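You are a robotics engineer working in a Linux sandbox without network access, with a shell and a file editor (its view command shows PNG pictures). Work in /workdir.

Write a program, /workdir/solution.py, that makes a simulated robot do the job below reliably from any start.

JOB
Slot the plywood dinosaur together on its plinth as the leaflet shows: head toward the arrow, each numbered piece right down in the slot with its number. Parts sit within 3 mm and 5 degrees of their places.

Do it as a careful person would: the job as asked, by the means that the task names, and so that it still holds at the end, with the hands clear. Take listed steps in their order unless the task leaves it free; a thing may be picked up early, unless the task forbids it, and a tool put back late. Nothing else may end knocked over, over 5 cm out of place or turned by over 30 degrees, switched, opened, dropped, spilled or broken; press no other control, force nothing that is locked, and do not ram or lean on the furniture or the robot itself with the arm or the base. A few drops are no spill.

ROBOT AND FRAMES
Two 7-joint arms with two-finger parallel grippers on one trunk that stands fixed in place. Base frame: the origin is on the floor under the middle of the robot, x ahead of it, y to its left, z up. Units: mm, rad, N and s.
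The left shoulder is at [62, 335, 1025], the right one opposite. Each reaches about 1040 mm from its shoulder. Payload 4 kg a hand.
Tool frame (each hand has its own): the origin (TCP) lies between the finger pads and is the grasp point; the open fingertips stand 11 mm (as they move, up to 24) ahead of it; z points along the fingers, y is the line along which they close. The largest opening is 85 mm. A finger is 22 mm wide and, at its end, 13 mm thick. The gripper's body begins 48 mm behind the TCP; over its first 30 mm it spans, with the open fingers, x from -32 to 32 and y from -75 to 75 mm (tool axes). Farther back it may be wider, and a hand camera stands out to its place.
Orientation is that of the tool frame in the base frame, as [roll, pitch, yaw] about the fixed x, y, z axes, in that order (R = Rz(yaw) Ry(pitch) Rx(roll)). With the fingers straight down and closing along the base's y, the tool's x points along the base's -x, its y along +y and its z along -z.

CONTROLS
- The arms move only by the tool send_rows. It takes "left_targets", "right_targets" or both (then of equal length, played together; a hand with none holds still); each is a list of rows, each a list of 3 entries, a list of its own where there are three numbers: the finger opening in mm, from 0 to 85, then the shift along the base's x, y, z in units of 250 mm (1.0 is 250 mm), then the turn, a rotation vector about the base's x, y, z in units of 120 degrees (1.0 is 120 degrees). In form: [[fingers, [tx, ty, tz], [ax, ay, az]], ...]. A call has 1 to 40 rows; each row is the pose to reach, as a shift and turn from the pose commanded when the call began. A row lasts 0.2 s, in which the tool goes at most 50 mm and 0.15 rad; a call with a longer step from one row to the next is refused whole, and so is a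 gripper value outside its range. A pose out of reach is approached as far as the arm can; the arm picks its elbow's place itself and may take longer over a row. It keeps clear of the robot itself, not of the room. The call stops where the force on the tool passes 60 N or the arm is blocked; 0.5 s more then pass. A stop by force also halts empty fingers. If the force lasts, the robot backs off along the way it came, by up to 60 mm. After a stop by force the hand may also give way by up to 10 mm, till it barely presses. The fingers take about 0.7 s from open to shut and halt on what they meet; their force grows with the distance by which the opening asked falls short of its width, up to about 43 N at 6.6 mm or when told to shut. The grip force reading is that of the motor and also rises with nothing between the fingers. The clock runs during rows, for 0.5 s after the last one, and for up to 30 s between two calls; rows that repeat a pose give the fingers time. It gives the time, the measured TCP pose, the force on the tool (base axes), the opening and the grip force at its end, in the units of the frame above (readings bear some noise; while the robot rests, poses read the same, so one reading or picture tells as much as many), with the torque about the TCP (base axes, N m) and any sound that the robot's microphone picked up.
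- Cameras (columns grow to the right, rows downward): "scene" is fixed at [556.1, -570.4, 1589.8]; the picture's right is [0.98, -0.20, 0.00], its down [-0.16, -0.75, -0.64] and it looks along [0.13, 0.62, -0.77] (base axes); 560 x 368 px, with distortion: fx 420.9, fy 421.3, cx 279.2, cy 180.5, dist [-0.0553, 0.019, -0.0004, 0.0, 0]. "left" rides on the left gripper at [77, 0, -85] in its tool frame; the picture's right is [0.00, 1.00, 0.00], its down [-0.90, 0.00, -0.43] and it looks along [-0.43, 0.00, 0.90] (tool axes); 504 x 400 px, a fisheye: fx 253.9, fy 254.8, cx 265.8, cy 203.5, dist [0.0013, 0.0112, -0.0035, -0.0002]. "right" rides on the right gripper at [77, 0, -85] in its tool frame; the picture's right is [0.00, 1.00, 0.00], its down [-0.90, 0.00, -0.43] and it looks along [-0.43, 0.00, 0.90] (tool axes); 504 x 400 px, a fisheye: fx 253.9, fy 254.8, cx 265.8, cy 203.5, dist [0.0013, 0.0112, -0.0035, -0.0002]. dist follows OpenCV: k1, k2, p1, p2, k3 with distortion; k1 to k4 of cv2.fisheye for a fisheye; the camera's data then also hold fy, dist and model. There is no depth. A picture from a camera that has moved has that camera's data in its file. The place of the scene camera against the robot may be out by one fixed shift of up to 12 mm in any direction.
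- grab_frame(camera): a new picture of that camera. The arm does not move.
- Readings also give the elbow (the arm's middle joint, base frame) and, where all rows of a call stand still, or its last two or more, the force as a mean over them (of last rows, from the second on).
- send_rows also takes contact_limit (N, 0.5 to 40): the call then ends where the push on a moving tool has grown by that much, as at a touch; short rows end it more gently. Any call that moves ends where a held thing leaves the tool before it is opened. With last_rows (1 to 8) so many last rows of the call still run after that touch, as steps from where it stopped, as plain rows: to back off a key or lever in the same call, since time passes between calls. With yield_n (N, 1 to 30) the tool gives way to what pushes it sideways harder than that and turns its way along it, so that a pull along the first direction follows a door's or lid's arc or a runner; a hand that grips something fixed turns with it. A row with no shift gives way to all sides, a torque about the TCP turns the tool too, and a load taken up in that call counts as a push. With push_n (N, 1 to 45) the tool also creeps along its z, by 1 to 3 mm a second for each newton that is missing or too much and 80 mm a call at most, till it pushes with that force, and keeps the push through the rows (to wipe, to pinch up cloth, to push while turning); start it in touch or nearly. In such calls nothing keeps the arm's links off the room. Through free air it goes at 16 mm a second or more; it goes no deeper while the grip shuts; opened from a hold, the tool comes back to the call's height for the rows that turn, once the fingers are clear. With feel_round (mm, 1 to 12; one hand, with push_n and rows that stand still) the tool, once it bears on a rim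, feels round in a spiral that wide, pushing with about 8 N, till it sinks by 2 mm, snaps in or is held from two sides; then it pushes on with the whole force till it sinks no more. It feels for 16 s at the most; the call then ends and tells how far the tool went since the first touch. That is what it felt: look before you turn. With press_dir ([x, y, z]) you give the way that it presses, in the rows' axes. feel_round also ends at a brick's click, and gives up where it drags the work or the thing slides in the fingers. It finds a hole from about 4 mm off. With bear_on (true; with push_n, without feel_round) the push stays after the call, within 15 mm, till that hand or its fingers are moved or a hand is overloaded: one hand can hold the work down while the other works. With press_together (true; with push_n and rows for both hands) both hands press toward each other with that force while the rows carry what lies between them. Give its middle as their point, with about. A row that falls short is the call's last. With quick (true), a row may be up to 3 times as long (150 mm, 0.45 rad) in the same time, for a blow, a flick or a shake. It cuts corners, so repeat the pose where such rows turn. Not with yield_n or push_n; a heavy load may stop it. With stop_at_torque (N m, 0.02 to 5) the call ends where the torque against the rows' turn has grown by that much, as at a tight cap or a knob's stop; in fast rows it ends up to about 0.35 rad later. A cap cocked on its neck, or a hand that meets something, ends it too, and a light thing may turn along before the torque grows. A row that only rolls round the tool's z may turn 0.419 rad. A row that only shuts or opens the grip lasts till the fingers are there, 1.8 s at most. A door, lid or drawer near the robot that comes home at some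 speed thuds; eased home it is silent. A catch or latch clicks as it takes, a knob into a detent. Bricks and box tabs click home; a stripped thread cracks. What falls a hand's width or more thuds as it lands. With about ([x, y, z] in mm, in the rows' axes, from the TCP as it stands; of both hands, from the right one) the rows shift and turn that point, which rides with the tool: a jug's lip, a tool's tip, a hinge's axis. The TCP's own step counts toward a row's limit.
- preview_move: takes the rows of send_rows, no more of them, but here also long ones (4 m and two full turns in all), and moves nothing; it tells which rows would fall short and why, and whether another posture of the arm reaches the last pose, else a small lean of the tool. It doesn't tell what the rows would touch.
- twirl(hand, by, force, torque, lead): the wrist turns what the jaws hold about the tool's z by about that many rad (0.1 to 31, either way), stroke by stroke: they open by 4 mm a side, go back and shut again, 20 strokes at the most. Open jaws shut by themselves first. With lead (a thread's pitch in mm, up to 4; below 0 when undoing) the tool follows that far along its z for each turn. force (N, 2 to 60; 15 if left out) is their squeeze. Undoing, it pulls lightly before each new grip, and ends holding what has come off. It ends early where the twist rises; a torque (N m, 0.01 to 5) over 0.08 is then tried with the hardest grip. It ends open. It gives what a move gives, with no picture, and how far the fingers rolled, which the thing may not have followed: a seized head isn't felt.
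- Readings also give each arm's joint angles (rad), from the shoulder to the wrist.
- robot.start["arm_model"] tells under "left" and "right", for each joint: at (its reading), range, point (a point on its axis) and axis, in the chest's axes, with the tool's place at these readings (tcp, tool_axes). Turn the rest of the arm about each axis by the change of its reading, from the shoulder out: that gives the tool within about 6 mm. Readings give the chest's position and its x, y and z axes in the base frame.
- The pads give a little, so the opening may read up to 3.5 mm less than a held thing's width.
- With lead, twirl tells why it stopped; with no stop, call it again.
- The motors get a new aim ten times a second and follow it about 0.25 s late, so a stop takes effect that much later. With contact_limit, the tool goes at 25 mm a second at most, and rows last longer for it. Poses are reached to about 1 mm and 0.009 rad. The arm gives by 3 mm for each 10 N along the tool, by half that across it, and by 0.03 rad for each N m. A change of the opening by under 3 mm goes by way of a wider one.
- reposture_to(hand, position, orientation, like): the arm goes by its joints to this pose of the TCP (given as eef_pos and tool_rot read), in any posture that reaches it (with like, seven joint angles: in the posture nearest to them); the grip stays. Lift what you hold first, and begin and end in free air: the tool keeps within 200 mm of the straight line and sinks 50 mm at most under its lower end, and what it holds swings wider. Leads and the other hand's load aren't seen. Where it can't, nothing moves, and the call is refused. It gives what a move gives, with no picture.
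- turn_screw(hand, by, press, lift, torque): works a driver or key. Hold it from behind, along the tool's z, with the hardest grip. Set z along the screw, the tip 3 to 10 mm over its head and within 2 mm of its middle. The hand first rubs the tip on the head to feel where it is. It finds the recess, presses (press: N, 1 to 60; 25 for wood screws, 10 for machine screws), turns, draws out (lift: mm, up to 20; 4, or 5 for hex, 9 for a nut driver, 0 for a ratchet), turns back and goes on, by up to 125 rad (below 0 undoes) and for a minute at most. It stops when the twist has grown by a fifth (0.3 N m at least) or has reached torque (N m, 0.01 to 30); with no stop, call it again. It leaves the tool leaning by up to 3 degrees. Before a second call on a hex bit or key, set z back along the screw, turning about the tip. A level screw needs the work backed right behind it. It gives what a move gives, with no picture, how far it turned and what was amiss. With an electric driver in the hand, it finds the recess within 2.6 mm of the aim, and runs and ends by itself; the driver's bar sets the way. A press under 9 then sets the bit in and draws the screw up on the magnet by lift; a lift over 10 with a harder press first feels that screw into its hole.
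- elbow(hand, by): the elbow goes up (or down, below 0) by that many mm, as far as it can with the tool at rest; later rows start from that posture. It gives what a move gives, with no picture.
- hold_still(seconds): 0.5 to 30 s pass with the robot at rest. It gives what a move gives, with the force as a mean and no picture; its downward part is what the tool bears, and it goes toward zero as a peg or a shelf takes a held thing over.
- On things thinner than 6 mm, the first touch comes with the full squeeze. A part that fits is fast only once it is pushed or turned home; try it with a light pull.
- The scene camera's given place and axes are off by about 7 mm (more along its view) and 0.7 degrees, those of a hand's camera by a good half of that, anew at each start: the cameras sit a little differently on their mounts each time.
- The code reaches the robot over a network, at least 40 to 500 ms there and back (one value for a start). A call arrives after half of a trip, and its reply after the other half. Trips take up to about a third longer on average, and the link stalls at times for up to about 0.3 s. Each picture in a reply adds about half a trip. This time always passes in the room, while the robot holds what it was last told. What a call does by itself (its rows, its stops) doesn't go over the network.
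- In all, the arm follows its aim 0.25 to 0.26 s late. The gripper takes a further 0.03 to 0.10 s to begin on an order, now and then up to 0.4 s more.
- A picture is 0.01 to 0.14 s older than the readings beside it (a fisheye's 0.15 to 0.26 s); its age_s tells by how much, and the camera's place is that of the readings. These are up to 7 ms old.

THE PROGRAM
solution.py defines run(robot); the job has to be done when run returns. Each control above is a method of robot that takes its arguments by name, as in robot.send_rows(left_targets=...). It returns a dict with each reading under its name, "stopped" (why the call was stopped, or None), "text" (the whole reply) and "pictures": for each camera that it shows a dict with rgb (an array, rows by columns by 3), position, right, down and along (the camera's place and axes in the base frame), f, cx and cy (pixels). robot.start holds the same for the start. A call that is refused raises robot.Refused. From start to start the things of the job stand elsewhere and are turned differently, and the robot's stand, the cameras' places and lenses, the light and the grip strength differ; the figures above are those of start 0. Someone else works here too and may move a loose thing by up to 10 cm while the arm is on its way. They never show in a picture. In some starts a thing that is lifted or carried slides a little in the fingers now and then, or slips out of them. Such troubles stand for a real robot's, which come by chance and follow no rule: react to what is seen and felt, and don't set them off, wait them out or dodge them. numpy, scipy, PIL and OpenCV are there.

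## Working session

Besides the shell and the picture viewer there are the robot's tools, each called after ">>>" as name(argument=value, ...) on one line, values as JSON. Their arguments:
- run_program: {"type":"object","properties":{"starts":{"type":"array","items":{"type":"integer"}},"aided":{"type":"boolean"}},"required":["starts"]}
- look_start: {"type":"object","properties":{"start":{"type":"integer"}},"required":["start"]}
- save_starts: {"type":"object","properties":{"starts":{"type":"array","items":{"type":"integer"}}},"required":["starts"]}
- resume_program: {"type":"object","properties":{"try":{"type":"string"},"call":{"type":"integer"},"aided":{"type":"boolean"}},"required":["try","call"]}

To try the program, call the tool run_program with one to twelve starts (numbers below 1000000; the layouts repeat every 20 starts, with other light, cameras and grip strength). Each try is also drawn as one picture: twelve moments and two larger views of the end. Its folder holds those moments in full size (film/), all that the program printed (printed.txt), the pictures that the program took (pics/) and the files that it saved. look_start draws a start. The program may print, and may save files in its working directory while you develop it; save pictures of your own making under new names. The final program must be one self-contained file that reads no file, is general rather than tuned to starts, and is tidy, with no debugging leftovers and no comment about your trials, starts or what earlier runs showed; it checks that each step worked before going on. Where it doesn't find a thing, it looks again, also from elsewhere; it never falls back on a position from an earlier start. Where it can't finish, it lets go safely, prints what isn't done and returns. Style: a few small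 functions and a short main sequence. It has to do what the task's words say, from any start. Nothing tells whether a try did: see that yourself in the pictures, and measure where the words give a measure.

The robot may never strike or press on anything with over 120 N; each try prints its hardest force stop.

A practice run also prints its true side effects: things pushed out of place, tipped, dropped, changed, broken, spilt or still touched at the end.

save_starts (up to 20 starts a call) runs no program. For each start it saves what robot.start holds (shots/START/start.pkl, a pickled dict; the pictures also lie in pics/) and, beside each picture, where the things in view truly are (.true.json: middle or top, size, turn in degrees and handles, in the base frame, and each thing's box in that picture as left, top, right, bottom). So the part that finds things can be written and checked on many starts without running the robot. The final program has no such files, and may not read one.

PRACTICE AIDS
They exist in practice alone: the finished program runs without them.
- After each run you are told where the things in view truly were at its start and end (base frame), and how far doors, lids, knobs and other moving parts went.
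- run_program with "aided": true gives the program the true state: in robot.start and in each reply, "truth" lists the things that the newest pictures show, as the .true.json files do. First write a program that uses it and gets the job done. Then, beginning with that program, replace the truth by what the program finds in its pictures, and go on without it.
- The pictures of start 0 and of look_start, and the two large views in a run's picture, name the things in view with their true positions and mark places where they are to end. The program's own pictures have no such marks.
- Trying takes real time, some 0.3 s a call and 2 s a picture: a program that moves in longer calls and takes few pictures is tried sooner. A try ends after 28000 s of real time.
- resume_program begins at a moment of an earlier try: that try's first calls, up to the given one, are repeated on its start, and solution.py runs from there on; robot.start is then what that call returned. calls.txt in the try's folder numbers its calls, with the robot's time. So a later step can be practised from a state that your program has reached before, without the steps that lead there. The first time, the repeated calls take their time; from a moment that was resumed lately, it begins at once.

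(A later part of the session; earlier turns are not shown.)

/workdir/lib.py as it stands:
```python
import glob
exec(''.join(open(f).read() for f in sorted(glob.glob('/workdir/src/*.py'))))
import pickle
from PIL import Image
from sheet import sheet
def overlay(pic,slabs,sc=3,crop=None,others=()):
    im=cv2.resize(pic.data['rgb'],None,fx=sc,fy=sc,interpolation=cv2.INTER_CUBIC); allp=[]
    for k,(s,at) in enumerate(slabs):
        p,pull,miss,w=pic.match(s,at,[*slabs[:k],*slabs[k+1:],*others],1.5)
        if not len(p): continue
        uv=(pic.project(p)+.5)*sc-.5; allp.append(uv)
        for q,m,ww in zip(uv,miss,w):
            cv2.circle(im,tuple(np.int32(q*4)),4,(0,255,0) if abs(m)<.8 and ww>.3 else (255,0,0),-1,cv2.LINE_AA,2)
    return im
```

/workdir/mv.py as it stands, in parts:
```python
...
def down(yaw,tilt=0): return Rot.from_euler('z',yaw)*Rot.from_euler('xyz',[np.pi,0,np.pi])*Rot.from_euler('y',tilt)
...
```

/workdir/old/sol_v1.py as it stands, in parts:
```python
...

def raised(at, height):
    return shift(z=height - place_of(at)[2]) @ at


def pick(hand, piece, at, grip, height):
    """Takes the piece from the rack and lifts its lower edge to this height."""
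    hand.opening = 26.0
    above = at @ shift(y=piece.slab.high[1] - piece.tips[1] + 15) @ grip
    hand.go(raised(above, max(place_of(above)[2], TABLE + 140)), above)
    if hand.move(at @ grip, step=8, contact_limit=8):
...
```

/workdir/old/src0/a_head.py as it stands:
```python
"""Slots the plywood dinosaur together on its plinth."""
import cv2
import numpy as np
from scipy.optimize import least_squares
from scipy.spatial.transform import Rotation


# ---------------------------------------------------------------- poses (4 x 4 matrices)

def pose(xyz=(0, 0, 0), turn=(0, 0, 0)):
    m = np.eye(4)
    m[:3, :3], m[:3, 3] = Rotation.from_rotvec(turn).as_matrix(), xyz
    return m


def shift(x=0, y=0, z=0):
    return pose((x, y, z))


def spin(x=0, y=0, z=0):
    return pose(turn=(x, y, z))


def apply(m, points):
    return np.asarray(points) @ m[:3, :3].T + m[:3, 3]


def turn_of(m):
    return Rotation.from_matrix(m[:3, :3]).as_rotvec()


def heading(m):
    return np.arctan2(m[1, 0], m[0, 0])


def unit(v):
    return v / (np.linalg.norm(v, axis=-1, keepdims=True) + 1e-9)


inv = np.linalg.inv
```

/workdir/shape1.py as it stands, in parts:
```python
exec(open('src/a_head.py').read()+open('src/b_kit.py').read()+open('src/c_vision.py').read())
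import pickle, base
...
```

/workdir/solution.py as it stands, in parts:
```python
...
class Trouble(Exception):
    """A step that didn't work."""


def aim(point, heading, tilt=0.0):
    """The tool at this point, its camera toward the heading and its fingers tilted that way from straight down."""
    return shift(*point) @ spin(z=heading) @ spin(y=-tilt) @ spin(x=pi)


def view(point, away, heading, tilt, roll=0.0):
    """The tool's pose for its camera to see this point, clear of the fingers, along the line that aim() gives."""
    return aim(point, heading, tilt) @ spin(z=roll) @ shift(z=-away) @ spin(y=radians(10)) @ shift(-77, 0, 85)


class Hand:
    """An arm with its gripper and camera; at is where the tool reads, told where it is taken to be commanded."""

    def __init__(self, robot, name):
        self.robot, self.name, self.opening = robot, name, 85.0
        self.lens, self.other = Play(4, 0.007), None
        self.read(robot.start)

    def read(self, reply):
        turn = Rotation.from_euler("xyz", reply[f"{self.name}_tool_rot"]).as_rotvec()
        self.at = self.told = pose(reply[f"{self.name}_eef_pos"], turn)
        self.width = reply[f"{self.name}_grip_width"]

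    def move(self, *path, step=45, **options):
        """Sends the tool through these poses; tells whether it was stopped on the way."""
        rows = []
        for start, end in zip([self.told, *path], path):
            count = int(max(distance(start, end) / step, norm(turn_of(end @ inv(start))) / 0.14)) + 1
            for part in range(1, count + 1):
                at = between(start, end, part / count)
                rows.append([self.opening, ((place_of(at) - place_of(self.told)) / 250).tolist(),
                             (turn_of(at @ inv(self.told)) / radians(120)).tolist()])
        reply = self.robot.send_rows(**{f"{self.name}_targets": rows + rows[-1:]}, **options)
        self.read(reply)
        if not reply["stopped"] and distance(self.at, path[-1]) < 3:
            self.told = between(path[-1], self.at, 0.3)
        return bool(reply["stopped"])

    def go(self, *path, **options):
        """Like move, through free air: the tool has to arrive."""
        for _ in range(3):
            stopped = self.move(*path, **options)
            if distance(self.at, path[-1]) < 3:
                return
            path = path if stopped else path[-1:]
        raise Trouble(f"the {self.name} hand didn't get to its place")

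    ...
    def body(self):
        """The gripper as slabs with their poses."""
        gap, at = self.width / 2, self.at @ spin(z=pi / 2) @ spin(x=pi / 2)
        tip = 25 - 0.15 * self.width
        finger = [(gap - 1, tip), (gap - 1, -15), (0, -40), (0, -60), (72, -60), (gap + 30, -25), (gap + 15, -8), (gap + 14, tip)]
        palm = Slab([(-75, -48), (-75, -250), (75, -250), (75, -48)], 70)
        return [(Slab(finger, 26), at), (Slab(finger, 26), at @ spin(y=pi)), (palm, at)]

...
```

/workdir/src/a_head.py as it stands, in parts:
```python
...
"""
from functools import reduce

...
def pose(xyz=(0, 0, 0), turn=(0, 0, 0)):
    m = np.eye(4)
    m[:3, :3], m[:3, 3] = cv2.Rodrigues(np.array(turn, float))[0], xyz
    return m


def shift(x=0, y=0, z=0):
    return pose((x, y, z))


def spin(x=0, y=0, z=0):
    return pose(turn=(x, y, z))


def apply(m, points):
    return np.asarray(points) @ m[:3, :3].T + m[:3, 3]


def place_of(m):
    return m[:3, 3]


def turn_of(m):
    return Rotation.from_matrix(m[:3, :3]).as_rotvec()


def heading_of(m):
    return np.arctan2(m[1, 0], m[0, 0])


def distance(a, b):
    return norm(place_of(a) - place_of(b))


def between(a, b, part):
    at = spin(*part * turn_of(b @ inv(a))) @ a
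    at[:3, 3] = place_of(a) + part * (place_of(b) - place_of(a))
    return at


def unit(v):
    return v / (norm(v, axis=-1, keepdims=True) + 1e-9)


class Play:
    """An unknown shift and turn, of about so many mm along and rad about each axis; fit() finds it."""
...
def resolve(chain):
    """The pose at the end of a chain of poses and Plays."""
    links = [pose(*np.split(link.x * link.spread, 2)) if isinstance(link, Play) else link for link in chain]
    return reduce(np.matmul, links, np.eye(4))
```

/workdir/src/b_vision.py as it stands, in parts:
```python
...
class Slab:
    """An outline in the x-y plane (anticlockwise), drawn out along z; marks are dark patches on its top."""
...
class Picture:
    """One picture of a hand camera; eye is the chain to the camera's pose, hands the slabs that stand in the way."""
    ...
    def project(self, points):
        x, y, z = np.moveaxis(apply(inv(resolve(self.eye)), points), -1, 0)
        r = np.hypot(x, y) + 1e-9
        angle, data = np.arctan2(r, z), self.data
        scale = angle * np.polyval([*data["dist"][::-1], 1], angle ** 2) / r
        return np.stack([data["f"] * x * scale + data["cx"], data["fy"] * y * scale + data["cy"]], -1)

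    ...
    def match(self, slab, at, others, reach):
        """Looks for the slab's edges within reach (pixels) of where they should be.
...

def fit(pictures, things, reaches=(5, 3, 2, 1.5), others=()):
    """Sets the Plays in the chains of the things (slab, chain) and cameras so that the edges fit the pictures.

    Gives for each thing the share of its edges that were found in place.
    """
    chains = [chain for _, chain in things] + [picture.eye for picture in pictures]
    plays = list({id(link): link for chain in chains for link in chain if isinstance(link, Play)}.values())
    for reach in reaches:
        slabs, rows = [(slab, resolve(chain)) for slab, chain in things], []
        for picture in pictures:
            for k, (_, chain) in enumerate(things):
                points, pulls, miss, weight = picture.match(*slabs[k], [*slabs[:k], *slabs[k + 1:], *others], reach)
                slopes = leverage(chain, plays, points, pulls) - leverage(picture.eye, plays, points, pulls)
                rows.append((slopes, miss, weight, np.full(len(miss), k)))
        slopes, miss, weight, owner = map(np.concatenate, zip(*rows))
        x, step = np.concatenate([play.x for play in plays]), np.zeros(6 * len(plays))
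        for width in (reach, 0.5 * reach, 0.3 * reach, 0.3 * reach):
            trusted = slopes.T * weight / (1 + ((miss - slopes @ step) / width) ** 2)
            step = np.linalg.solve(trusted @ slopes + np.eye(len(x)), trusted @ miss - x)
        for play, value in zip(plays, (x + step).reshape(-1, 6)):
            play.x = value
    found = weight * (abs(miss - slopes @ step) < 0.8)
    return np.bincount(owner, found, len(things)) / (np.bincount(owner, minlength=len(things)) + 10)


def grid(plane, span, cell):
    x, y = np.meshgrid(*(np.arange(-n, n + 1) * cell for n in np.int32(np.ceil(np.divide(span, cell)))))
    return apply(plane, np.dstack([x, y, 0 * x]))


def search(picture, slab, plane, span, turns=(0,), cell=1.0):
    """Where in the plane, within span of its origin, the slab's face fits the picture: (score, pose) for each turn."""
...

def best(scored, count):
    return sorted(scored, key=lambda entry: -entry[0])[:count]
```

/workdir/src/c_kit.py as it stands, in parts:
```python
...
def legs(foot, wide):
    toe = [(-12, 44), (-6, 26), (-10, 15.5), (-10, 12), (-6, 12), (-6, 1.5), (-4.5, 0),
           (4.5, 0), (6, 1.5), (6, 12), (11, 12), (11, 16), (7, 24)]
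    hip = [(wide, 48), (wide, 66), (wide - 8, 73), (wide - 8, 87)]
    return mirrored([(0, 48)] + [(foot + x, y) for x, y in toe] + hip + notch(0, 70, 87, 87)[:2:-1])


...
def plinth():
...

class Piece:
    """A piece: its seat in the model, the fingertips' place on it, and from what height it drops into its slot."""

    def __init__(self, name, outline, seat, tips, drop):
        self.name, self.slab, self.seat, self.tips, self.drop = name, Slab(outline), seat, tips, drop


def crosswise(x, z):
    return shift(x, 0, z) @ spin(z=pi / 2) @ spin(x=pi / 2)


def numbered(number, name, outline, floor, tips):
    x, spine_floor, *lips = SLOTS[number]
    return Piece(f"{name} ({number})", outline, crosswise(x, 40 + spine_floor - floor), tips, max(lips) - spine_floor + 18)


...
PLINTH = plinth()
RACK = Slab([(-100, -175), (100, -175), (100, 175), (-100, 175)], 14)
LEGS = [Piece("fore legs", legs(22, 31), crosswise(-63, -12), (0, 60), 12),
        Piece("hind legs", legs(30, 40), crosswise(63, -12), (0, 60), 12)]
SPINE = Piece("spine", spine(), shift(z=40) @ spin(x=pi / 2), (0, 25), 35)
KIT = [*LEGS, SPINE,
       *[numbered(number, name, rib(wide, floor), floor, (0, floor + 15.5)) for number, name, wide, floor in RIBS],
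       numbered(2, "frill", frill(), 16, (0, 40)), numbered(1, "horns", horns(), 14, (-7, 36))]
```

```bash
cd /workdir && cp -r src old/src_v2 && python - <<'EOF'
import re
p='src/a_head.py'; s=open(p).read()
s=s.replace('''def between(a, b, part):''','''def raised(at, height):
    return shift(z=height - place_of(at)[2]) @ at


def turned(at, turn):
    return shift(*place_of(at)) @ spin(*turn) @ shift(*-place_of(at)) @ at


def between(a, b, part):''')
s=s.replace('''    at = spin(*part * turn_of(b @ inv(a))) @ a
    at[:3, 3] = place_of(a) + part * (place_of(b) - place_of(a))
    return at
''','''    return shift(*part * (place_of(b) - place_of(a))) @ turned(a, part * turn_of(b @ inv(a)))
''')
open(p,'w').write(s)

p='src/b_vision.py'; s=open(p).read()
s=s.replace('''def best(scored, count):
    return sorted(scored, key=lambda entry: -entry[0])[:count]
''','''def best(scored, count):
    return sorted(scored, key=lambda entry: -entry[0])[:count]


def refine(picture, slab, guesses, play, others=()):
    """Fits the slab from each guessed pose with this play (mm, rad); gives the best share and its pose."""
    chains = [[at, Play(*play)] for at in guesses]
    return best([(fit([picture], [(slab, chain)], others=others)[0], resolve(chain)) for chain in chains], 1)[0]
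''')
open(p,'w').write(s)

p='src/c_kit.py'; s=open(p).read()
a=s.index('class Piece:'); b=s.index('def crosswise')
s=s[:a]+'''class Piece:
    """A piece with its seat in the model and the fingertips' place on it.

    On its way down it can first touch its support at the height meets over the seat; from enters on the slots guide it.
    """

    def __init__(self, name, outline, seat, tips, meets, enters):
        self.name, self.slab, self.seat, self.tips, self.meets, self.enters = name, Slab(outline), seat, tips, meets, enters


'''+s[b:]
s=s.replace('''    return Piece(f"{name} ({number})", outline, crosswise(x, 40 + spine_floor - floor), tips, max(lips) - spine_floor + 18)
''','''    depths = max(lips) - spine_floor, floor if floor < 20 else 15.5
    return Piece(f"{name} ({number})", outline, crosswise(x, 40 + spine_floor - floor), tips, sum(depths), max(depths))
''')
s=s.replace("(0, 60), 12)","(0, 60), 12, 12)").replace("(0, 25), 35)","(0, 25), 35, 18)")
open(p,'w').write(s)
EOF
cat > src/d_hands.py <<'EOF'
# ---------------------------------------------------------------- the hands

TABLE = 740
CLEAR = TABLE + 280
UPRIGHT = (0, 0.7, 0, 1.5, 0, 0.9, 0)
SIDELONG = (0, 1, 0.45, 1.4, 1.7, -1.5, 0.7)


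class Trouble(Exception):
    """A step that didn't work."""


def aim(point, heading, tilt=0.0):
    """The tool at this point, its camera toward the heading and its fingers tilted that way from straight down."""
    return shift(*point) @ spin(z=heading) @ spin(y=-tilt) @ spin(x=pi)


def view(point, away, heading, tilt, roll=0.0):
    """The tool's pose for its camera to see this point, clear of the fingers, along the line that aim() gives."""
    return aim(point, heading, tilt) @ spin(z=roll) @ shift(z=-away) @ spin(y=radians(10)) @ shift(-77, 0, 85)


class Hand:
    """An arm with its gripper and camera; at is where the tool reads, told where it is taken to be commanded."""

    def __init__(self, robot, name, side):
        self.robot, self.name, self.shoulder = robot, name, np.array([62, 335 * side, 1025])
        self.opening, self.lens, self.other = 85.0, Play(4, 0.007), None
        self.read(robot.start)

    def read(self, reply):
        turn = Rotation.from_euler("xyz", reply[f"{self.name}_tool_rot"]).as_rotvec()
        self.at = self.told = pose(reply[f"{self.name}_eef_pos"], turn)
        self.width, self.force = reply[f"{self.name}_grip_width"], reply[f"{self.name}_ft_force"]

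    def move(self, *path, step=45, **options):
        """Sends the tool through these poses; tells whether it was stopped on the way."""
        rows = []
        for start, end in zip([self.told, *path], path):
            count = int(max(distance(start, end) / step, norm(turn_of(end @ inv(start))) / 0.14)) + 1
            for part in range(1, count + 1):
                at = between(start, end, part / count)
                rows.append([self.opening, ((place_of(at) - place_of(self.told)) / 250).tolist(),
                             (turn_of(at @ inv(self.told)) / radians(120)).tolist()])
        reply = self.robot.send_rows(**{f"{self.name}_targets": rows + rows[-1:]}, **options)
        self.read(reply)
        if not reply["stopped"] and distance(self.at, path[-1]) < 3:
            self.told = between(path[-1], self.at, 0.5)
        return bool(reply["stopped"])

    def go(self, *path, within=5.0, **options):
        """Like move, through free air: the tool has to arrive, and corrects itself till it is that near."""
        for _ in range(8):
            if self.move(*path, **options):
                raise Trouble(f"the {self.name} hand was stopped on its way")
            if distance(self.at, path[-1]) < within:
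                return
            path = path[-1:]
        if distance(self.at, path[-1]) > 5:
            raise Trouble(f"the {self.name} hand didn't get to its place")

    def reaches(self, at):
        return norm(apply(at, (0, 0, -310)) - self.shoulder) < 712

    def leaned(self, at):
        """This pose, with the wrist leaned toward the shoulder as far as it takes to reach it."""
        axis = unit(np.cross(self.shoulder - place_of(at), at[:3, 2]))
        return next(filter(self.reaches, (turned(at, lean * axis) for lean in np.arange(0, 1, 0.02))), at)

    def rise(self):
        if place_of(self.at)[2] < CLEAR - 20:
            self.go(self.leaned(raised(self.told, CLEAR)))

    def travel(self, goal, posture=UPRIGHT):
        """Goes up, across by the joints into the posture most like this one, and down to the goal."""
        self.rise()
        over = self.leaned(raised(goal, CLEAR))
        angles = Rotation.from_matrix(over[:3, :3]).as_euler("xyz")
        self.read(self.robot.reposture_to(hand=self.name, position=place_of(over).tolist(),
                                          orientation=angles.tolist(), like=list(posture)))
        if distance(self.at, over) > 20:
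            raise Trouble(f"the {self.name} hand didn't get across")
        if distance(over, goal) > 1:
            self.go(goal)

    def park(self):
        self.travel(aim((500, 1.2 * self.shoulder[1], CLEAR), 0))

    def grip(self, opening):
        """Sets the fingers, with the arm at rest."""
        self.opening = float(opening)
        self.read(self.robot.send_rows(**{f"{self.name}_targets": [[self.opening, [0, 0, 0], [0, 0, 0]]] * 2}))

    def holds(self):
        return self.opening == 0 and self.width > 2.5

    def body(self):
        """The gripper as slabs with their poses."""
        gap, at = self.width / 2, self.at @ spin(z=pi / 2) @ spin(x=pi / 2)
        tip = 25 - 0.15 * self.width
        finger = [(gap - 1, tip), (gap - 1, -15), (0, -40), (0, -60), (72, -60), (gap + 30, -25), (gap + 15, -8), (gap + 14, tip)]
        palm = Slab([(-75, -48), (-75, -250), (75, -250), (75, -48)], 70)
        return [(Slab(finger, 26), at), (Slab(finger, 26), at @ spin(y=pi)), (palm, at)]

    def look(self):
        data = self.robot.grab_frame(camera=self.name)["pictures"][self.name]
        return Picture(data, self.lens, self.body() + self.other.body())


EOF
cat > src/e_setup.py <<'EOF'
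# ---------------------------------------------------------------- the plinth

def overview(hand, y):
    hand.travel(aim((560, y, CLEAR), 0, radians(20)))
    return hand.look()


class Model:
    """The plinth's pose as last seen, and the pieces that are in it."""

    def __init__(self):
        self.at, self.built = None, []

    def things(self, base):
        """The plinth and its pieces as fit() takes them; base is the chain to the model's pose."""
        pieces = [(piece.slab, [*base, piece.seat, Play((0.4, 0.3, 0.7), (0.015, 0.004, 0.008))]) for piece in self.built]
        return [(PLINTH, [*base, shift(z=-PLINTH.thick / 2)]), *pieces]

    def slabs(self):
        return [(slab, resolve(chain)) for slab, chain in self.things([self.at])]

    def find(self, hand, near):
        """Finds the model from above, round this y."""
        for y in (near, near - 120, near + 80):
            picture, plane = overview(hand, y), shift(660, y, TABLE + PLINTH.thick / 2)
            guesses = best(search(picture, PLINTH, plane, (200, 240), radians(np.arange(0, 360, 3)), 2), 6)
            bases = [[at @ shift(z=PLINTH.thick / 2), Play((4, 4, 0), (0, 0, 0.05))] for _, at in guesses]
            share, base = best([(fit([picture], self.things(base)).mean(), base) for base in bases], 1)[0]
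            LOG("plinth", share, place_of(resolve(base)), np.degrees(heading_of(resolve(base))))  # DEV
            if share > 0.3:
                self.at = resolve(base)
                return
        raise Trouble("the plinth isn't in sight")


def upright_over(plinth, point):
    """The tool straight down over this point of the plinth, its fingers in line with it."""
    return aim(apply(plinth, point), heading_of(plinth) % pi - pi / 2)


def still_there(hand, plinth):
    share, at = refine(hand.look(), PLINTH, [plinth @ shift(z=-PLINTH.thick / 2)], ((4, 4, 0), (0, 0, 0.05)))
    LOG("  still there", share, place_of(at))  # DEV
    return share > 0.2


def drag_plinth(hand, plinth, goal):
    """Slides the plinth to this place with the open fingertips pressed on it."""
    top, way = upright_over(plinth, (0, 0, 11)), shift(*(goal - place_of(plinth))[:2])
    hand.opening = 85.0
    hand.go(shift(z=130) @ top)
    if still_there(hand, plinth):
        hand.go(shift(z=8) @ top)
        if hand.move(shift(z=-8) @ top, step=3, contact_limit=5):
            hand.move(hand.told, hand.told, push_n=15)
            hand.move(way @ hand.told, step=20, push_n=15)
        hand.move(shift(z=60) @ hand.told)


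def turn_plinth(hand, plinth, angle):
    """Turns the plinth by about this angle, pushing one end of a long side round the other end."""
    def swung(end, part):
        return plinth @ shift(x=-70 * end) @ spin(z=angle * part) @ shift(x=70 * end) @ inv(plinth)

    end = min((1, -1), key=lambda end: apply(swung(end, 1), place_of(plinth)) @ [0.3, 1, 0])
    side = -end * np.sign(angle)
    touch, clear = (upright_over(plinth, (60 * end, side * y, 14)) for y in (63, 80))
    hand.opening = 0.0
    hand.go(shift(z=130) @ clear)
    if still_there(hand, plinth):
        hand.go(shift(z=20) @ clear)
        if not hand.move(clear, step=5, contact_limit=6):
            hand.move(touch, *[swung(end, part) @ touch for part in np.linspace(0.1, 1, 10)], step=12)
            hand.move(swung(end, 1) @ clear)
        hand.move(shift(z=60) @ hand.told)


def bring_plinth(hand, model, rack):
    """Brings the plinth beside the rack, where both hands reach every slot."""
    goal = rack.at @ shift(-51, -286, PLINTH.thick - RACK.thick) @ spin(z=radians(228))
    clearing = apply(rack.at, (-45, -320, 0))
    for _ in range(16):
        model.find(hand, clearing[1])
        angle = turn_of(goal @ inv(model.at))[2]
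        if abs(angle) < radians(5) and distance(model.at, goal) < 10:
            return
        if abs(angle) < radians(5):
            drag_plinth(hand, model.at, place_of(goal))
        elif norm(place_of(model.at) - clearing) > 30:
            drag_plinth(hand, model.at, clearing)
        else:
            turn_plinth(hand, model.at, np.clip(angle, -1.1, 1.1))
    raise Trouble("the plinth wouldn't come to the working place")


def calibrate(hand, model, heading):
    """Finds how the hand's camera sits on its mount, from four looks at the plinth."""
    pictures, hand.opening, hand.lens = [], 85.0, Play(4, 0.007)
    for turn, roll in [(0, 90), (-45, 0), (45, 0), (0, -90)]:
        hand.travel(view(place_of(model.at), 230, heading + radians(turn), radians(30), radians(roll)))
        pictures.append(hand.look())
    base = [model.at, Play((6, 6, 2), (0, 0, 0.03))]
    share = fit(pictures, model.things(base), (12, 8, 5, 3, 2, 1.5))[0]
    LOG("calibrate", share, place_of(resolve(base)), hand.lens.x * hand.lens.spread * [1, 1, 1, 1000, 1000, 1000])  # DEV
    hand.park()
    if share < 0.45:
        raise Trouble("the plinth isn't where it was seen")
    model.at, hand.lens = resolve(base), resolve([hand.lens])


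# ---------------------------------------------------------------- the rack

class Rack:
    """The blue rack's pose, and those of the pieces that stand in its grooves."""

    def __init__(self):
        self.at, self.spots = None, {}

    def find(self, hand):
        for y in (200, 100, 300, 400):
            points, picture = grid(shift(640, y, TABLE + RACK.thick), (300, 450), 2), overview(hand, y)
            blue = np.uint8(picture.read(picture.channels[..., 1], points) < -0.15)
            blue = cv2.morphologyEx(cv2.morphologyEx(blue, cv2.MORPH_OPEN, np.ones((3, 3))), cv2.MORPH_CLOSE, np.ones((15, 15)))
            for contour in cv2.findContours(blue, cv2.RETR_EXTERNAL, cv2.CHAIN_APPROX_SIMPLE)[0]:
                middle, size, angle = cv2.minAreaRect(np.float32(points[contour[:, 0, 1], contour[:, 0, 0], :2]))
                if np.allclose(sorted(size), 2 * RACK.high[:2], atol=20):
                    self.at = shift(*middle, TABLE + RACK.thick) @ spin(z=radians((angle + 45) % 90 - 45))
                    LOG("rack", place_of(self.at), heading_of(self.at))  # DEV
                    return
        raise Trouble("the rack isn't in sight")

    def view(self, point):
        return view(point, 220, heading_of(self.at), radians(40), pi / 2)

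    def standing(self, picture, piece, at, lean=0.01):
        """How well a piece that stands in a groove about here fits the picture, and its pose."""
        foot, block = raised(at, place_of(self.at)[2] - 8), (RACK, self.at @ shift(z=-RACK.thick / 2))
        return refine(picture, piece.slab, [foot], ((3, 0.7, 1.5), (lean, 0.005, 0.005)), [block])

    def survey(self, hand, pieces):
        """Finds these pieces in the grooves by their shapes."""
        self.find(hand)
        hand.opening, self.spots = 26.0, {}
        hand.travel(self.view(apply(self.at, (-56, 110, 25))))
        guesses = {piece: [] for piece in pieces}
        for x, y in [(-56, 110), (-56, 0), (-56, -110), (56, -110), (56, 0), (56, 110)]:
            hand.go(self.view(apply(self.at, (x, y, 25))))
            picture = hand.look()
            for piece, groove in product(pieces, (x - 28, x + 28)):
                plane = self.at @ shift(groove, y, -8) @ spin(z=-pi / 2) @ spin(x=pi / 2)
                guesses[piece] += [(*search(picture, piece.slab, plane, (70, 6))[0], picture)]
        fits = [(*self.standing(picture, piece, at), piece) for piece in pieces for _, at, picture in best(guesses[piece], 4)]
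        for share, at, piece in best(fits, len(fits)):
            if share > 0.35 and piece not in self.spots and all(distance(at, taken) > 25 for taken in self.spots.values()):
                self.spots[piece] = at
                LOG("  survey", piece.name, round(share, 2), place_of(at))  # DEV

    def locate(self, hand, piece):
        """A fresh look at the piece where it last stood; gives its pose, or None if it isn't there."""
        if piece in self.spots:
            hand.opening = 26.0
            hand.travel(self.view(apply(self.spots[piece], (0, 30, 0))))
            share, at = self.standing(hand.look(), piece, self.spots[piece], 0.05)
            LOG("  stands", share, place_of(at))  # DEV
            if share > 0.35:
                return at


EOF
sed -i 's/^from functools import reduce/from functools import reduce\nfrom itertools import product/' src/a_head.py
cat > src/f_job.py <<'EOF'
# ---------------------------------------------------------------- one piece

CARRY = TABLE + 155
HOVER = 35


def grip_on(piece, tilt):
    """The tool's pose in the piece's frame; the spine is held from its tail's side."""
    side = spin(y=pi) if piece is SPINE else np.eye(4)
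    return shift(*piece.tips) @ side @ spin(z=tilt) @ spin(x=pi / 2) @ shift(z=-24)


def over_top(piece):
    """The shift, in the piece's frame, that takes the fingertips from their place on it to well over its top."""
    return shift(y=piece.slab.high[1] - piece.tips[1] + 20)


def pick(hand, piece, at, model):
    """Takes the standing piece with the least tilt that keeps it and its seat in reach; gives the grip."""
    places = [at @ over_top(piece), model.at @ piece.seat @ shift(y=piece.meets + HOVER)]
    grips = [grip_on(piece, tilt) for tilt in radians(np.arange(20, 46, 5))]
    grip = next((grip for grip in grips if all(hand.reaches(place @ grip) for place in places)), grips[1])
    hand.opening = 26.0
    hand.travel(places[0] @ grip)
    hand.go(at @ grip, step=8, contact_limit=8, within=2)
    hand.grip(0)
    LOG("  picked", piece.name, hand.width, place_of(hand.at) - place_of(at @ grip), np.degrees(turn_of(inv(grip_on(piece, 0)) @ grip)))  # DEV
    if not 4 < hand.width < 8:
        hand.grip(26)
        raise Trouble(f"the fingers missed the {piece.name}")
    grip = inv(at) @ hand.at
    hand.go(shift(z=15) @ hand.told, step=8)
    return grip


def watch(hand, model, piece):
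    """Sets the idle hand so that its camera sees the piece's face as it goes in."""
    point, heading = apply(model.at @ piece.seat, (0, piece.meets + 28, 0)), heading_of(model.at)
    if piece is SPINE:
        goal, posture = view(point, 230, heading + pi / 2, radians(55), pi / 2), UPRIGHT
    else:
        goal, posture = view(point, 180, heading - radians(160), radians(60), -pi / 2), SIDELONG
    hand.opening = 26.0
    if norm(turn_of(goal @ inv(hand.at))) < 0.2:
        hand.go(goal)
    else:
        hand.travel(goal, posture)


def sight(hand, model, piece, expected, out_of_plane):
    """Fits the model, and a piece that may have slid in its own plane, to both hands' pictures.

    Gives the piece's pose, and its seat as its supports really stand.
    """
    own, side = hand.look(), hand.other.look()
    guesses = best(search(side, piece.slab, expected, (35, 35), radians(np.arange(-45, 46, 3))), 3)
    _, near = refine(side, piece.slab, [expected, *[at for _, at in guesses]], ((3, 3, 0), (0, 0, 0.04)), model.slabs())
    loose = [near @ shift(*piece.tips), Play((2, 3, 0.25), (out_of_plane, 0.004, 0.03)), inv(shift(*piece.tips))]
    own.eye.append(Play(0.6, 0.001))
    side.eye.append(Play(1.5, 0.003))
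    base = [model.at, Play((4, 4, 0.5), (0.001, 0.001, 0.02))]
    things = model.things(base)
    *shares, share = fit([own, side], [*things, (piece.slab, loose)], (8, 5, 3, 2, 1.5))
    DEV([own, side], [*things, (piece.slab, loose)])  # DEV
    LOG("  sight", np.array(shares), round(share, 2), "off", place_of(inv(expected) @ resolve(loose)), np.degrees(turn_of(inv(expected) @ resolve(loose))), "model", place_of(inv(model.at) @ resolve(base)))  # DEV
    if np.mean(shares) < 0.25 or share < 0.3:
        raise Trouble(f"the model or the {piece.name} isn't where it should be")
    model.at = resolve(base)
    supports = [] if piece in LEGS else LEGS if piece is SPINE else [SPINE]
    seats = [resolve(chain) @ inv(part.seat) @ piece.seat for part, (_, chain) in zip(model.built, things[1:]) if part in supports]
    return resolve(loose), between(seats[0], seats[-1], 0.5) if seats else model.at @ piece.seat


def line_up(hand, model, piece, grip):
    """Carries the held piece to just over its slot; gives the grip and the seat as they are seen there."""
    seat = model.at @ piece.seat
    hand.go(hand.leaned(raised(hand.told @ inv(grip), CARRY) @ grip))
    hand.go(hand.leaned(raised(seat, CARRY) @ grip))
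    watch(hand.other, model, piece)
    for height in (HOVER, 4):
        hand.go(seat @ shift(y=piece.meets + height) @ grip, step=15)
        if not hand.holds():
            raise Trouble(f"the {piece.name} slipped out of the fingers")
        held, seat = sight(hand, model, piece, hand.at @ inv(grip), 0.004)
        grip = inv(held) @ hand.at
    return grip, seat


def lower(hand, piece, grip, seat):
    """Lowers the piece in short steps, keeping it in line, till the slots guide it; then lets it slide home.

    It is never pressed down: a push on the head or the tail would lever the spine out of the legs.
    """
    for height in np.linspace(piece.meets + 3, piece.enters - 7, 3 if piece in LEGS else 6):
        for _ in range(6):
            if hand.move(seat @ shift(y=height) @ grip) or hand.force[2] > 5:
                LOG("   blocked", height, place_of(inv(seat) @ hand.at @ inv(grip)), hand.force)  # DEV
                raise Trouble(f"the {piece.name} didn't enter its slot")
            across, _, along = place_of(inv(seat) @ hand.at @ inv(grip))
            LOG("   step", round(height, 1), place_of(inv(seat) @ hand.at @ inv(grip)), hand.force)  # DEV
            if max(abs(across), abs(along)) < 0.8 or height < piece.enters - 5:
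                break
    hand.grip(9.5)
    hand.go(shift(z=8) @ hand.told @ inv(grip) @ over_top(piece) @ grip, step=12)


def seated(at, seat):
    return distance(at, seat) < 2 and norm(turn_of(inv(seat) @ at)) < radians(3.5)


def build_in(piece, left, right, rack, model):
    """Fetches the piece and slots it in; whatever goes wrong, it looks again and tries anew."""
    hand = right if piece is SPINE else left
    for _ in range(5):
        try:
            if not hand.holds():
                at = rack.locate(left, piece)
                if at is None:
                    rack.survey(left, [part for part in KIT if part not in model.built])
                    at = rack.locate(left, piece)
                if at is None:
                    LOST(left, right, rack, piece)  # DEV
                    raise Trouble(f"the {piece.name} isn't in sight")
                if hand is right:
                    left.park()
                grip = pick(hand, piece, at, model)
            grip, seat = line_up(hand, model, piece, grip)
            lower(hand, piece, grip, seat)
            at, seat = sight(hand, model, piece, seat, 0.02)
            LOG("  check", place_of(inv(seat) @ at), np.degrees(turn_of(inv(seat) @ at)))  # DEV
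            if seated(at, seat):
                model.built.append(piece)
                return
            grip = pick(hand, piece, at, model)
        except Trouble as trouble:
            print(f"{piece.name}: {trouble}")
            LOG("TROUBLE", trouble)  # DEV
            hand.rise()
            hand.other.rise()
            hand.park()
            model.find(hand.other, place_of(model.at)[1])
            hand.other.park()
    raise Trouble(f"the {piece.name} wouldn't go in")


def run(robot):
    left, right = Hand(robot, "left", 1), Hand(robot, "right", -1)
    left.other, right.other = right, left
    rack, model = Rack(), Model()
    right.park()
    rack.find(left)
    left.park()
    bring_plinth(right, model, rack)
    calibrate(right, model, radians(30))
    calibrate(left, model, radians(-42))
    rack.survey(left, KIT)
    for piece in KIT:
        LOG(piece.name)  # DEV
        build_in(piece, left, right, rack, model)
    left.park()
    right.park()
EOF
cat > dev_log.py <<'EOF'


import pickle
np.set_printoptions(suppress=True, linewidth=220, precision=2)
RB=[None]
def LOG(*a):
    with open('dev.txt','a') as f: print('%3d'%len(RB[0].log), *[round(float(x),2) if isinstance(x,(float,np.floating)) else x for x in a], file=f)
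class Logged:
    def __init__(s, robot):
        s.r, s.log, s.start, s.Refused = robot, [], robot.start, robot.Refused
    def __getattr__(s, name):
        def call(**kw):
            try:
                o = getattr(s.r, name)(**kw)
            except s.Refused as e:
                s.log.append((name, kw, str(e))); LOG('   REFUSED', name, e); raise
            s.log.append((name, kw, o))
            for l in o['text'].split('\n'):
                if any(w in l for w in ('reach', 'sound', 'heard', 'thud', 'click')): LOG('   !', l[:200])
            if o['stopped']: LOG('   STOP', o['stopped'][:110])
            return o
        return call
_run = run
def run(robot):
    RB[0] = robot = Logged(robot)
    try:
        _run(robot)
    except Abort:
        print('ABORT')
    finally:
        pickle.dump((robot.start, robot.log), open('log.pkl', 'wb'))
class Abort(Exception): pass
def LOST(left, right, rack, piece):
    LOG('LOST', piece.name)
    RB[0].grab_frame(camera='scene')
    for dy in (0, -200): overview(left, place_of(rack.at)[1] + dy)
    raise Abort
def DEV(pictures, things):
    ims=[]
    slabs=[(s,resolve(c)) for s,c in things]
    for pic in pictures:
        im=cv2.resize(pic.data['rgb'],None,fx=2,fy=2,interpolation=cv2.INTER_CUBIC)
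        for k,(s,at) in enumerate(slabs):
            p,pull,miss,w=pic.match(s,at,[*slabs[:k],*slabs[k+1:]],1.5)
            if not len(p): continue
            for q,m,ww in zip((pic.project(p)+.5)*2-.5,miss,w):
                cv2.circle(im,tuple(np.int32(q*4)),3,(0,255,0) if abs(m)<.8 and ww>.3 else (255,0,0),-1,cv2.LINE_AA,2)
        ims.append(im)
    cv2.imwrite(f'fit{len(RB[0].log):02d}.jpg',np.hstack(ims)[...,::-1],[cv2.IMWRITE_JPEG_QUALITY,88])
EOF
cat src/*.py dev_log.py > solution.py; python -c "
from lib import *
for p in KIT: print(p.name,round(p.meets,1),round(p.enters,1))
class R: start=pickle.load(open('shots/0/start.pkl','rb'))
h=Hand(R,'left',1); a=aim((755,340,1000),0); print(h.reaches(a), np.degrees(turn_of(h.leaned(a)@inv(a))), h.reaches(h.leaned(a)))
"; df -h /workdir | tail -1; du -sh runs
```

```text
fore legs 12 12
hind legs 12 12
spine 35 18
shoulder rib (3) 29.0 15.5
chest rib (4) 28.3 15.5
belly rib (5) 28.3 15.5
flank rib (6) 28.1 15.5
loin rib (7) 29.0 15.5
large tail bone (8) 32.5 18.1
small tail bone (9) 28.5 14.5
frill (2) 29.5 16
horns (1) 26.4 14
False [ 5.78730185e-02 -8.02120036e+00  9.82375739e-16] True
/dev/vda        252G  2.1G   80G   3% /
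668M	runs
```

>>> run_program(starts=[0,1,2,8], aided=true)

```text
start 0: the program ran to its end; ended at 886 s after 516 calls; force stops 0; side effects: none; picture: runs/012_start0/film.png
truly, at the start (base frame, mm): model plinth middle [697.0, -93.0, 749.0], turned 154.0 degrees; fore leg piece middle [755.0, 179.0, 790.0], turned -90.0 degrees; hind leg piece middle [755.0, 67.0, 790.0], turned -90.0 degrees; dinosaur spine middle [643.0, 175.0, 772.0], turned -90.0 degrees; horn piece middle [699.0, 146.0, 779.0], turned -90.0 degrees; neck frill middle [755.0, 293.0, 780.0], turned -90.0 degrees; shoulder rib middle [587.0, 59.0, 776.0], turned -90.0 degrees; chest rib middle [699.0, 297.0, 781.0], turned -90.0 degrees; belly rib middle [699.0, 61.0, 785.0], turned -90.0 degrees; flank rib middle [587.0, 297.0, 778.0], turned -90.0 degrees; loin rib middle [587.0, 205.0, 773.0], turned -90.0 degrees; large tail bone middle [699.0, 207.0, 769.0], turned -90.0 degrees; small tail bone middle [587.0, 133.0, 767.0], turned -90.0 degrees; green plug middle [562.0, 466.0, 746.0], turned 180.0 degrees; blue plug middle [605.0, 488.0, 746.0], turned 180.0 degrees; red plug middle [648.0, 502.0, 746.0], turned 180.0 degrees
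truly, at the end (base frame, mm): model plinth middle [624.0, -113.0, 749.0], turned -134.0 degrees; fore leg piece middle [668.0, -67.0, 789.0], turned -44.0 degrees; hind leg piece middle [580.0, -158.0, 789.0], turned -44.0 degrees; dinosaur spine middle [624.0, -113.0, 824.0], turned -134.0 degrees; horn piece middle [700.0, -34.0, 846.0], turned -45.0 degrees; neck frill middle [685.0, -50.0, 842.0], turned -44.0 degrees; shoulder rib middle [653.0, -82.0, 830.0], turned -44.0 degrees; chest rib middle [639.0, -97.0, 828.0], turned -44.0 degrees; belly rib middle [624.0, -112.0, 826.0], turned -44.0 degrees; flank rib middle [610.0, -128.0, 831.0], turned -44.0 degrees; loin rib middle [595.0, -143.0, 833.0], turned -44.0 degrees; large tail bone middle [564.0, -175.0, 826.0], turned -44.0 degrees; small tail bone middle [549.0, -191.0, 821.0], turned -42.0 degrees; green plug middle [562.0, 466.0, 746.0], turned 180.0 degrees; planet gear middle [596.0, -430.0, 747.0], turned -90.0 degrees; blue plug middle [605.0, 488.0, 746.0], turned 180.0 degrees
shoulder rib (3): the right hand was stopped on its way

start 1: the program ran to its end; ended at 982 s after 500 calls; force stops 0; side effects: none; picture: runs/012_start1/film.png
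truly, at the start (base frame, mm): model plinth middle [671.0, -275.0, 749.0], turned -45.0 degrees; fore leg piece middle [755.0, 79.0, 790.0], turned -90.0 degrees; hind leg piece middle [755.0, -33.0, 790.0], turned -90.0 degrees; dinosaur spine middle [643.0, 75.0, 772.0], turned -90.0 degrees; horn piece middle [699.0, 46.0, 779.0], turned -90.0 degrees; neck frill middle [755.0, 193.0, 780.0], turned -90.0 degrees; shoulder rib middle [587.0, -41.0, 776.0], turned -90.0 degrees; chest rib middle [699.0, 197.0, 781.0], turned -90.0 degrees; belly rib middle [699.0, -39.0, 785.0], turned -90.0 degrees; flank rib middle [587.0, 197.0, 778.0], turned -90.0 degrees; loin rib middle [587.0, 105.0, 773.0], turned -90.0 degrees; large tail bone middle [699.0, 107.0, 769.0], turned -90.0 degrees; small tail bone middle [587.0, 33.0, 767.0], turned -90.0 degrees; planet gear middle [596.0, -530.0, 747.0], turned -90.0 degrees; green plug middle [562.0, 366.0, 746.0], turned 180.0 degrees; planet gear middle [681.0, -535.0, 747.0], turned -83.0 degrees
truly, at the end (base frame, mm): model plinth middle [629.0, -222.0, 749.0], turned -130.0 degrees; fore leg piece middle [670.0, -174.0, 789.0], turned -40.0 degrees; hind leg piece middle [589.0, -270.0, 789.0], turned -40.0 degrees; dinosaur spine middle [629.0, -223.0, 824.0], turned -130.0 degrees; horn piece middle [700.0, -139.0, 846.0], turned -40.0 degrees; neck frill middle [686.0, -155.0, 842.0], turned -40.0 degrees; shoulder rib middle [657.0, -190.0, 830.0], turned -40.0 degrees; chest rib middle [643.0, -206.0, 828.0], turned -40.0 degrees; belly rib middle [629.0, -222.0, 826.0], turned -40.0 degrees; flank rib middle [616.0, -238.0, 831.0], turned -40.0 degrees; loin rib middle [603.0, -254.0, 833.0], turned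 -40.0 degrees; large tail bone middle [574.0, -289.0, 826.0], turned -41.0 degrees; small tail bone middle [559.0, -305.0, 821.0], turned -40.0 degrees; green plug middle [562.0, 366.0, 746.0], turned 180.0 degrees; blue plug middle [605.0, 388.0, 746.0], turned 180.0 degrees; red plug middle [648.0, 402.0, 746.0], turned 180.0 degrees
shoulder rib (3): the right hand was stopped on its way

start 2: the program crashed; ended at 598 s after 273 calls; force stops 0; side effects: tri rib1 is still touched; picture: runs/012_start2/film.png
truly, at the start (base frame, mm): model plinth middle [706.0, -144.0, 749.0], turned 62.0 degrees; fore leg piece middle [755.0, 229.0, 790.0], turned -90.0 degrees; hind leg piece middle [755.0, 117.0, 790.0], turned -90.0 degrees; dinosaur spine middle [643.0, 225.0, 772.0], turned -90.0 degrees; horn piece middle [699.0, 196.0, 779.0], turned -90.0 degrees; neck frill middle [755.0, 343.0, 780.0], turned -90.0 degrees; shoulder rib middle [587.0, 109.0, 776.0], turned -90.0 degrees; chest rib middle [699.0, 347.0, 781.0], turned -90.0 degrees; belly rib middle [699.0, 111.0, 785.0], turned -90.0 degrees; flank rib middle [587.0, 347.0, 778.0], turned -90.0 degrees; loin rib middle [587.0, 255.0, 773.0], turned -90.0 degrees; large tail bone middle [699.0, 257.0, 769.0], turned -90.0 degrees; small tail bone middle [587.0, 183.0, 767.0], turned -90.0 degrees; planet gear middle [596.0, -380.0, 747.0], turned -90.0 degrees; planet gear middle [681.0, -385.0, 747.0], turned -83.0 degrees; green plug middle [562.0, 516.0, 746.0], turned 180.0 degrees
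truly, at the end (base frame, mm): model plinth middle [627.0, -61.0, 749.0], turned -134.0 degrees; fore leg piece middle [671.0, -16.0, 789.0], turned -44.0 degrees; hind leg piece middle [583.0, -106.0, 790.0], turned -44.0 degrees; dinosaur spine middle [626.0, -62.0, 824.0], turned -134.0 degrees; horn piece middle [699.0, 196.0, 779.0], turned -90.0 degrees; neck frill middle [755.0, 343.0, 780.0], turned -90.0 degrees; shoulder rib middle [660.0, -32.0, 999.0], turned -44.0 degrees; chest rib middle [699.0, 347.0, 781.0], turned -90.0 degrees; belly rib middle [699.0, 111.0, 785.0], turned -90.0 degrees; flank rib middle [587.0, 347.0, 778.0], turned -90.0 degrees; loin rib middle [587.0, 255.0, 773.0], turned -90.0 degrees; large tail bone middle [699.0, 257.0, 769.0], turned -90.0 degrees; small tail bone middle [587.0, 183.0, 767.0], turned -90.0 degrees; plywood dinosaur leaflet middle [969.0, 12.0, 873.0], turned -96.0 degrees; planet gear middle [596.0, -380.0, 747.0], turned -90.0 degrees; planet gear middle [681.0, -385.0, 747.0], turned -83.0 degrees
hind legs: the hind legs didn't enter its slot
shoulder rib (3): the right hand was stopped on its way
Traceback (most recent call last):
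  File "solution.py", line 759, in build_in
    grip, seat = line_up(hand, model, piece, grip)
                 ~~~~~~~^^^^^^^^^^^^^^^^^^^^^^^^^^
  File "solution.py", line 711, in line_up
    watch(hand.other, model, piece)
    ~~~~~^^^^^^^^^^^^^^^^^^^^^^^^^^
  File "solution.py", line 679, in watch
    hand.travel(goal, posture)
    ~~~~~~~~~~~^^^^^^^^^^^^^^^
  File "solution.py", line 431, in travel
    self.rise()
    ~~~~~~~~~^^
  File "solution.py", line 427, in rise
    self.go(self.leaned(raised(self.told, CLEAR)))
    ~~~~~~~^^^^^^^^^^^^^^^^^^^^^^^^^^^^^^^^^^^^^^^
  File "solution.py", line 410, in go
    raise Trouble(f"the {self.name} hand was stopped on its way")
<run_path>.Trouble: the right hand was stopped on its way

During handling of the above exception, another exception occurred:

Traceback (most recent call last):
  File "solution.py", line 820, in run
    _run(robot)
    ~~~~^^^^^^^
  File "solution.py", line 791, in run
    build_in(piece, left, right, rack, model)
    ~~~~~~~~^^^^^^^^^^^^^^^^^^^^^^^^^^^^^^^^^
  File "solution.py", line 771, in build_in
    hand.other.rise()
    ~~~~~~~~~~~~~~~^^
  File "solution.py", line 427, in rise
    self.go(self.leaned(raised(self.told, CLEAR)))
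    ~~~~~~~^^^^^^^^^^^^^^^^^^^^^^^^^^^^^^^^^^^^^^^
  File "solution.py", line 410, in go
    raise Trouble(f"the {self.name} hand was stopped on its way")
<run_path>.Trouble: the right hand was stopped on its way

start 8: the program crashed; ended at 432 s after 223 calls; force stops 0; side effects: tri spine is still touched; picture: runs/012_start8/film.png
truly, at the start (base frame, mm): model plinth middle [689.0, -60.0, 749.0], turned 65.0 degrees; fore leg piece middle [755.0, 229.0, 790.0], turned -90.0 degrees; hind leg piece middle [755.0, 117.0, 790.0], turned -90.0 degrees; dinosaur spine middle [643.0, 225.0, 772.0], turned -90.0 degrees; horn piece middle [699.0, 196.0, 779.0], turned -90.0 degrees; neck frill middle [755.0, 343.0, 780.0], turned -90.0 degrees; shoulder rib middle [587.0, 109.0, 776.0], turned -90.0 degrees; chest rib middle [699.0, 347.0, 781.0], turned -90.0 degrees; belly rib middle [699.0, 111.0, 785.0], turned -90.0 degrees; flank rib middle [587.0, 347.0, 778.0], turned -90.0 degrees; loin rib middle [587.0, 255.0, 773.0], turned -90.0 degrees; large tail bone middle [699.0, 257.0, 769.0], turned -90.0 degrees; small tail bone middle [587.0, 183.0, 767.0], turned -90.0 degrees; green plug middle [562.0, 516.0, 746.0], turned 180.0 degrees; blue plug middle [605.0, 538.0, 746.0], turned 180.0 degrees; yellow plug middle [691.0, 506.0, 746.0], turned 180.0 degrees
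truly, at the end (base frame, mm): model plinth middle [627.0, -71.0, 749.0], turned -135.0 degrees; fore leg piece middle [672.0, -26.0, 789.0], turned -45.0 degrees; hind leg piece middle [582.0, -115.0, 789.0], turned -45.0 degrees; dinosaur spine middle [627.0, -74.0, 922.0], turned -135.0 degrees; horn piece middle [699.0, 196.0, 779.0], turned -90.0 degrees; neck frill middle [755.0, 343.0, 780.0], turned -90.0 degrees; shoulder rib middle [587.0, 109.0, 776.0], turned -90.0 degrees; chest rib middle [699.0, 347.0, 781.0], turned -90.0 degrees; belly rib middle [699.0, 111.0, 785.0], turned -90.0 degrees; flank rib middle [587.0, 347.0, 778.0], turned -90.0 degrees; loin rib middle [587.0, 255.0, 773.0], turned -90.0 degrees; large tail bone middle [699.0, 257.0, 769.0], turned -90.0 degrees; small tail bone middle [587.0, 183.0, 767.0], turned -90.0 degrees; green plug middle [562.0, 516.0, 746.0], turned 180.0 degrees; blue plug middle [605.0, 538.0, 746.0], turned 180.0 degrees; red plug middle [648.0, 552.0, 746.0], turned 180.0 degrees
Traceback (most recent call last):
  File "solution.py", line 820, in run
    _run(robot)
    ~~~~^^^^^^^
  File "solution.py", line 791, in run
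    build_in(piece, left, right, rack, model)
    ~~~~~~~~^^^^^^^^^^^^^^^^^^^^^^^^^^^^^^^^^
  File "solution.py", line 759, in build_in
    grip, seat = line_up(hand, model, piece, grip)
                 ~~~~~~~^^^^^^^^^^^^^^^^^^^^^^^^^^
  File "solution.py", line 711, in line_up
    watch(hand.other, model, piece)
    ~~~~~^^^^^^^^^^^^^^^^^^^^^^^^^^
  File "solution.py", line 679, in watch
    hand.travel(goal, posture)
    ~~~~~~~~~~~^^^^^^^^^^^^^^^
  File "solution.py", line 434, in travel
    self.read(self.robot.reposture_to(hand=self.name, position=place_of(over).tolist(),
              ~~~~~~~~~~~~~~~~~~~~~~~^^^^^^^^^^^^^^^^^^^^^^^^^^^^^^^^^^^^^^^^^^^^^^^^^^
  File "solution.py", line 807, in call
    o = getattr(s.r, name)(**kw)
Refused: it found no way there; nothing moved
```

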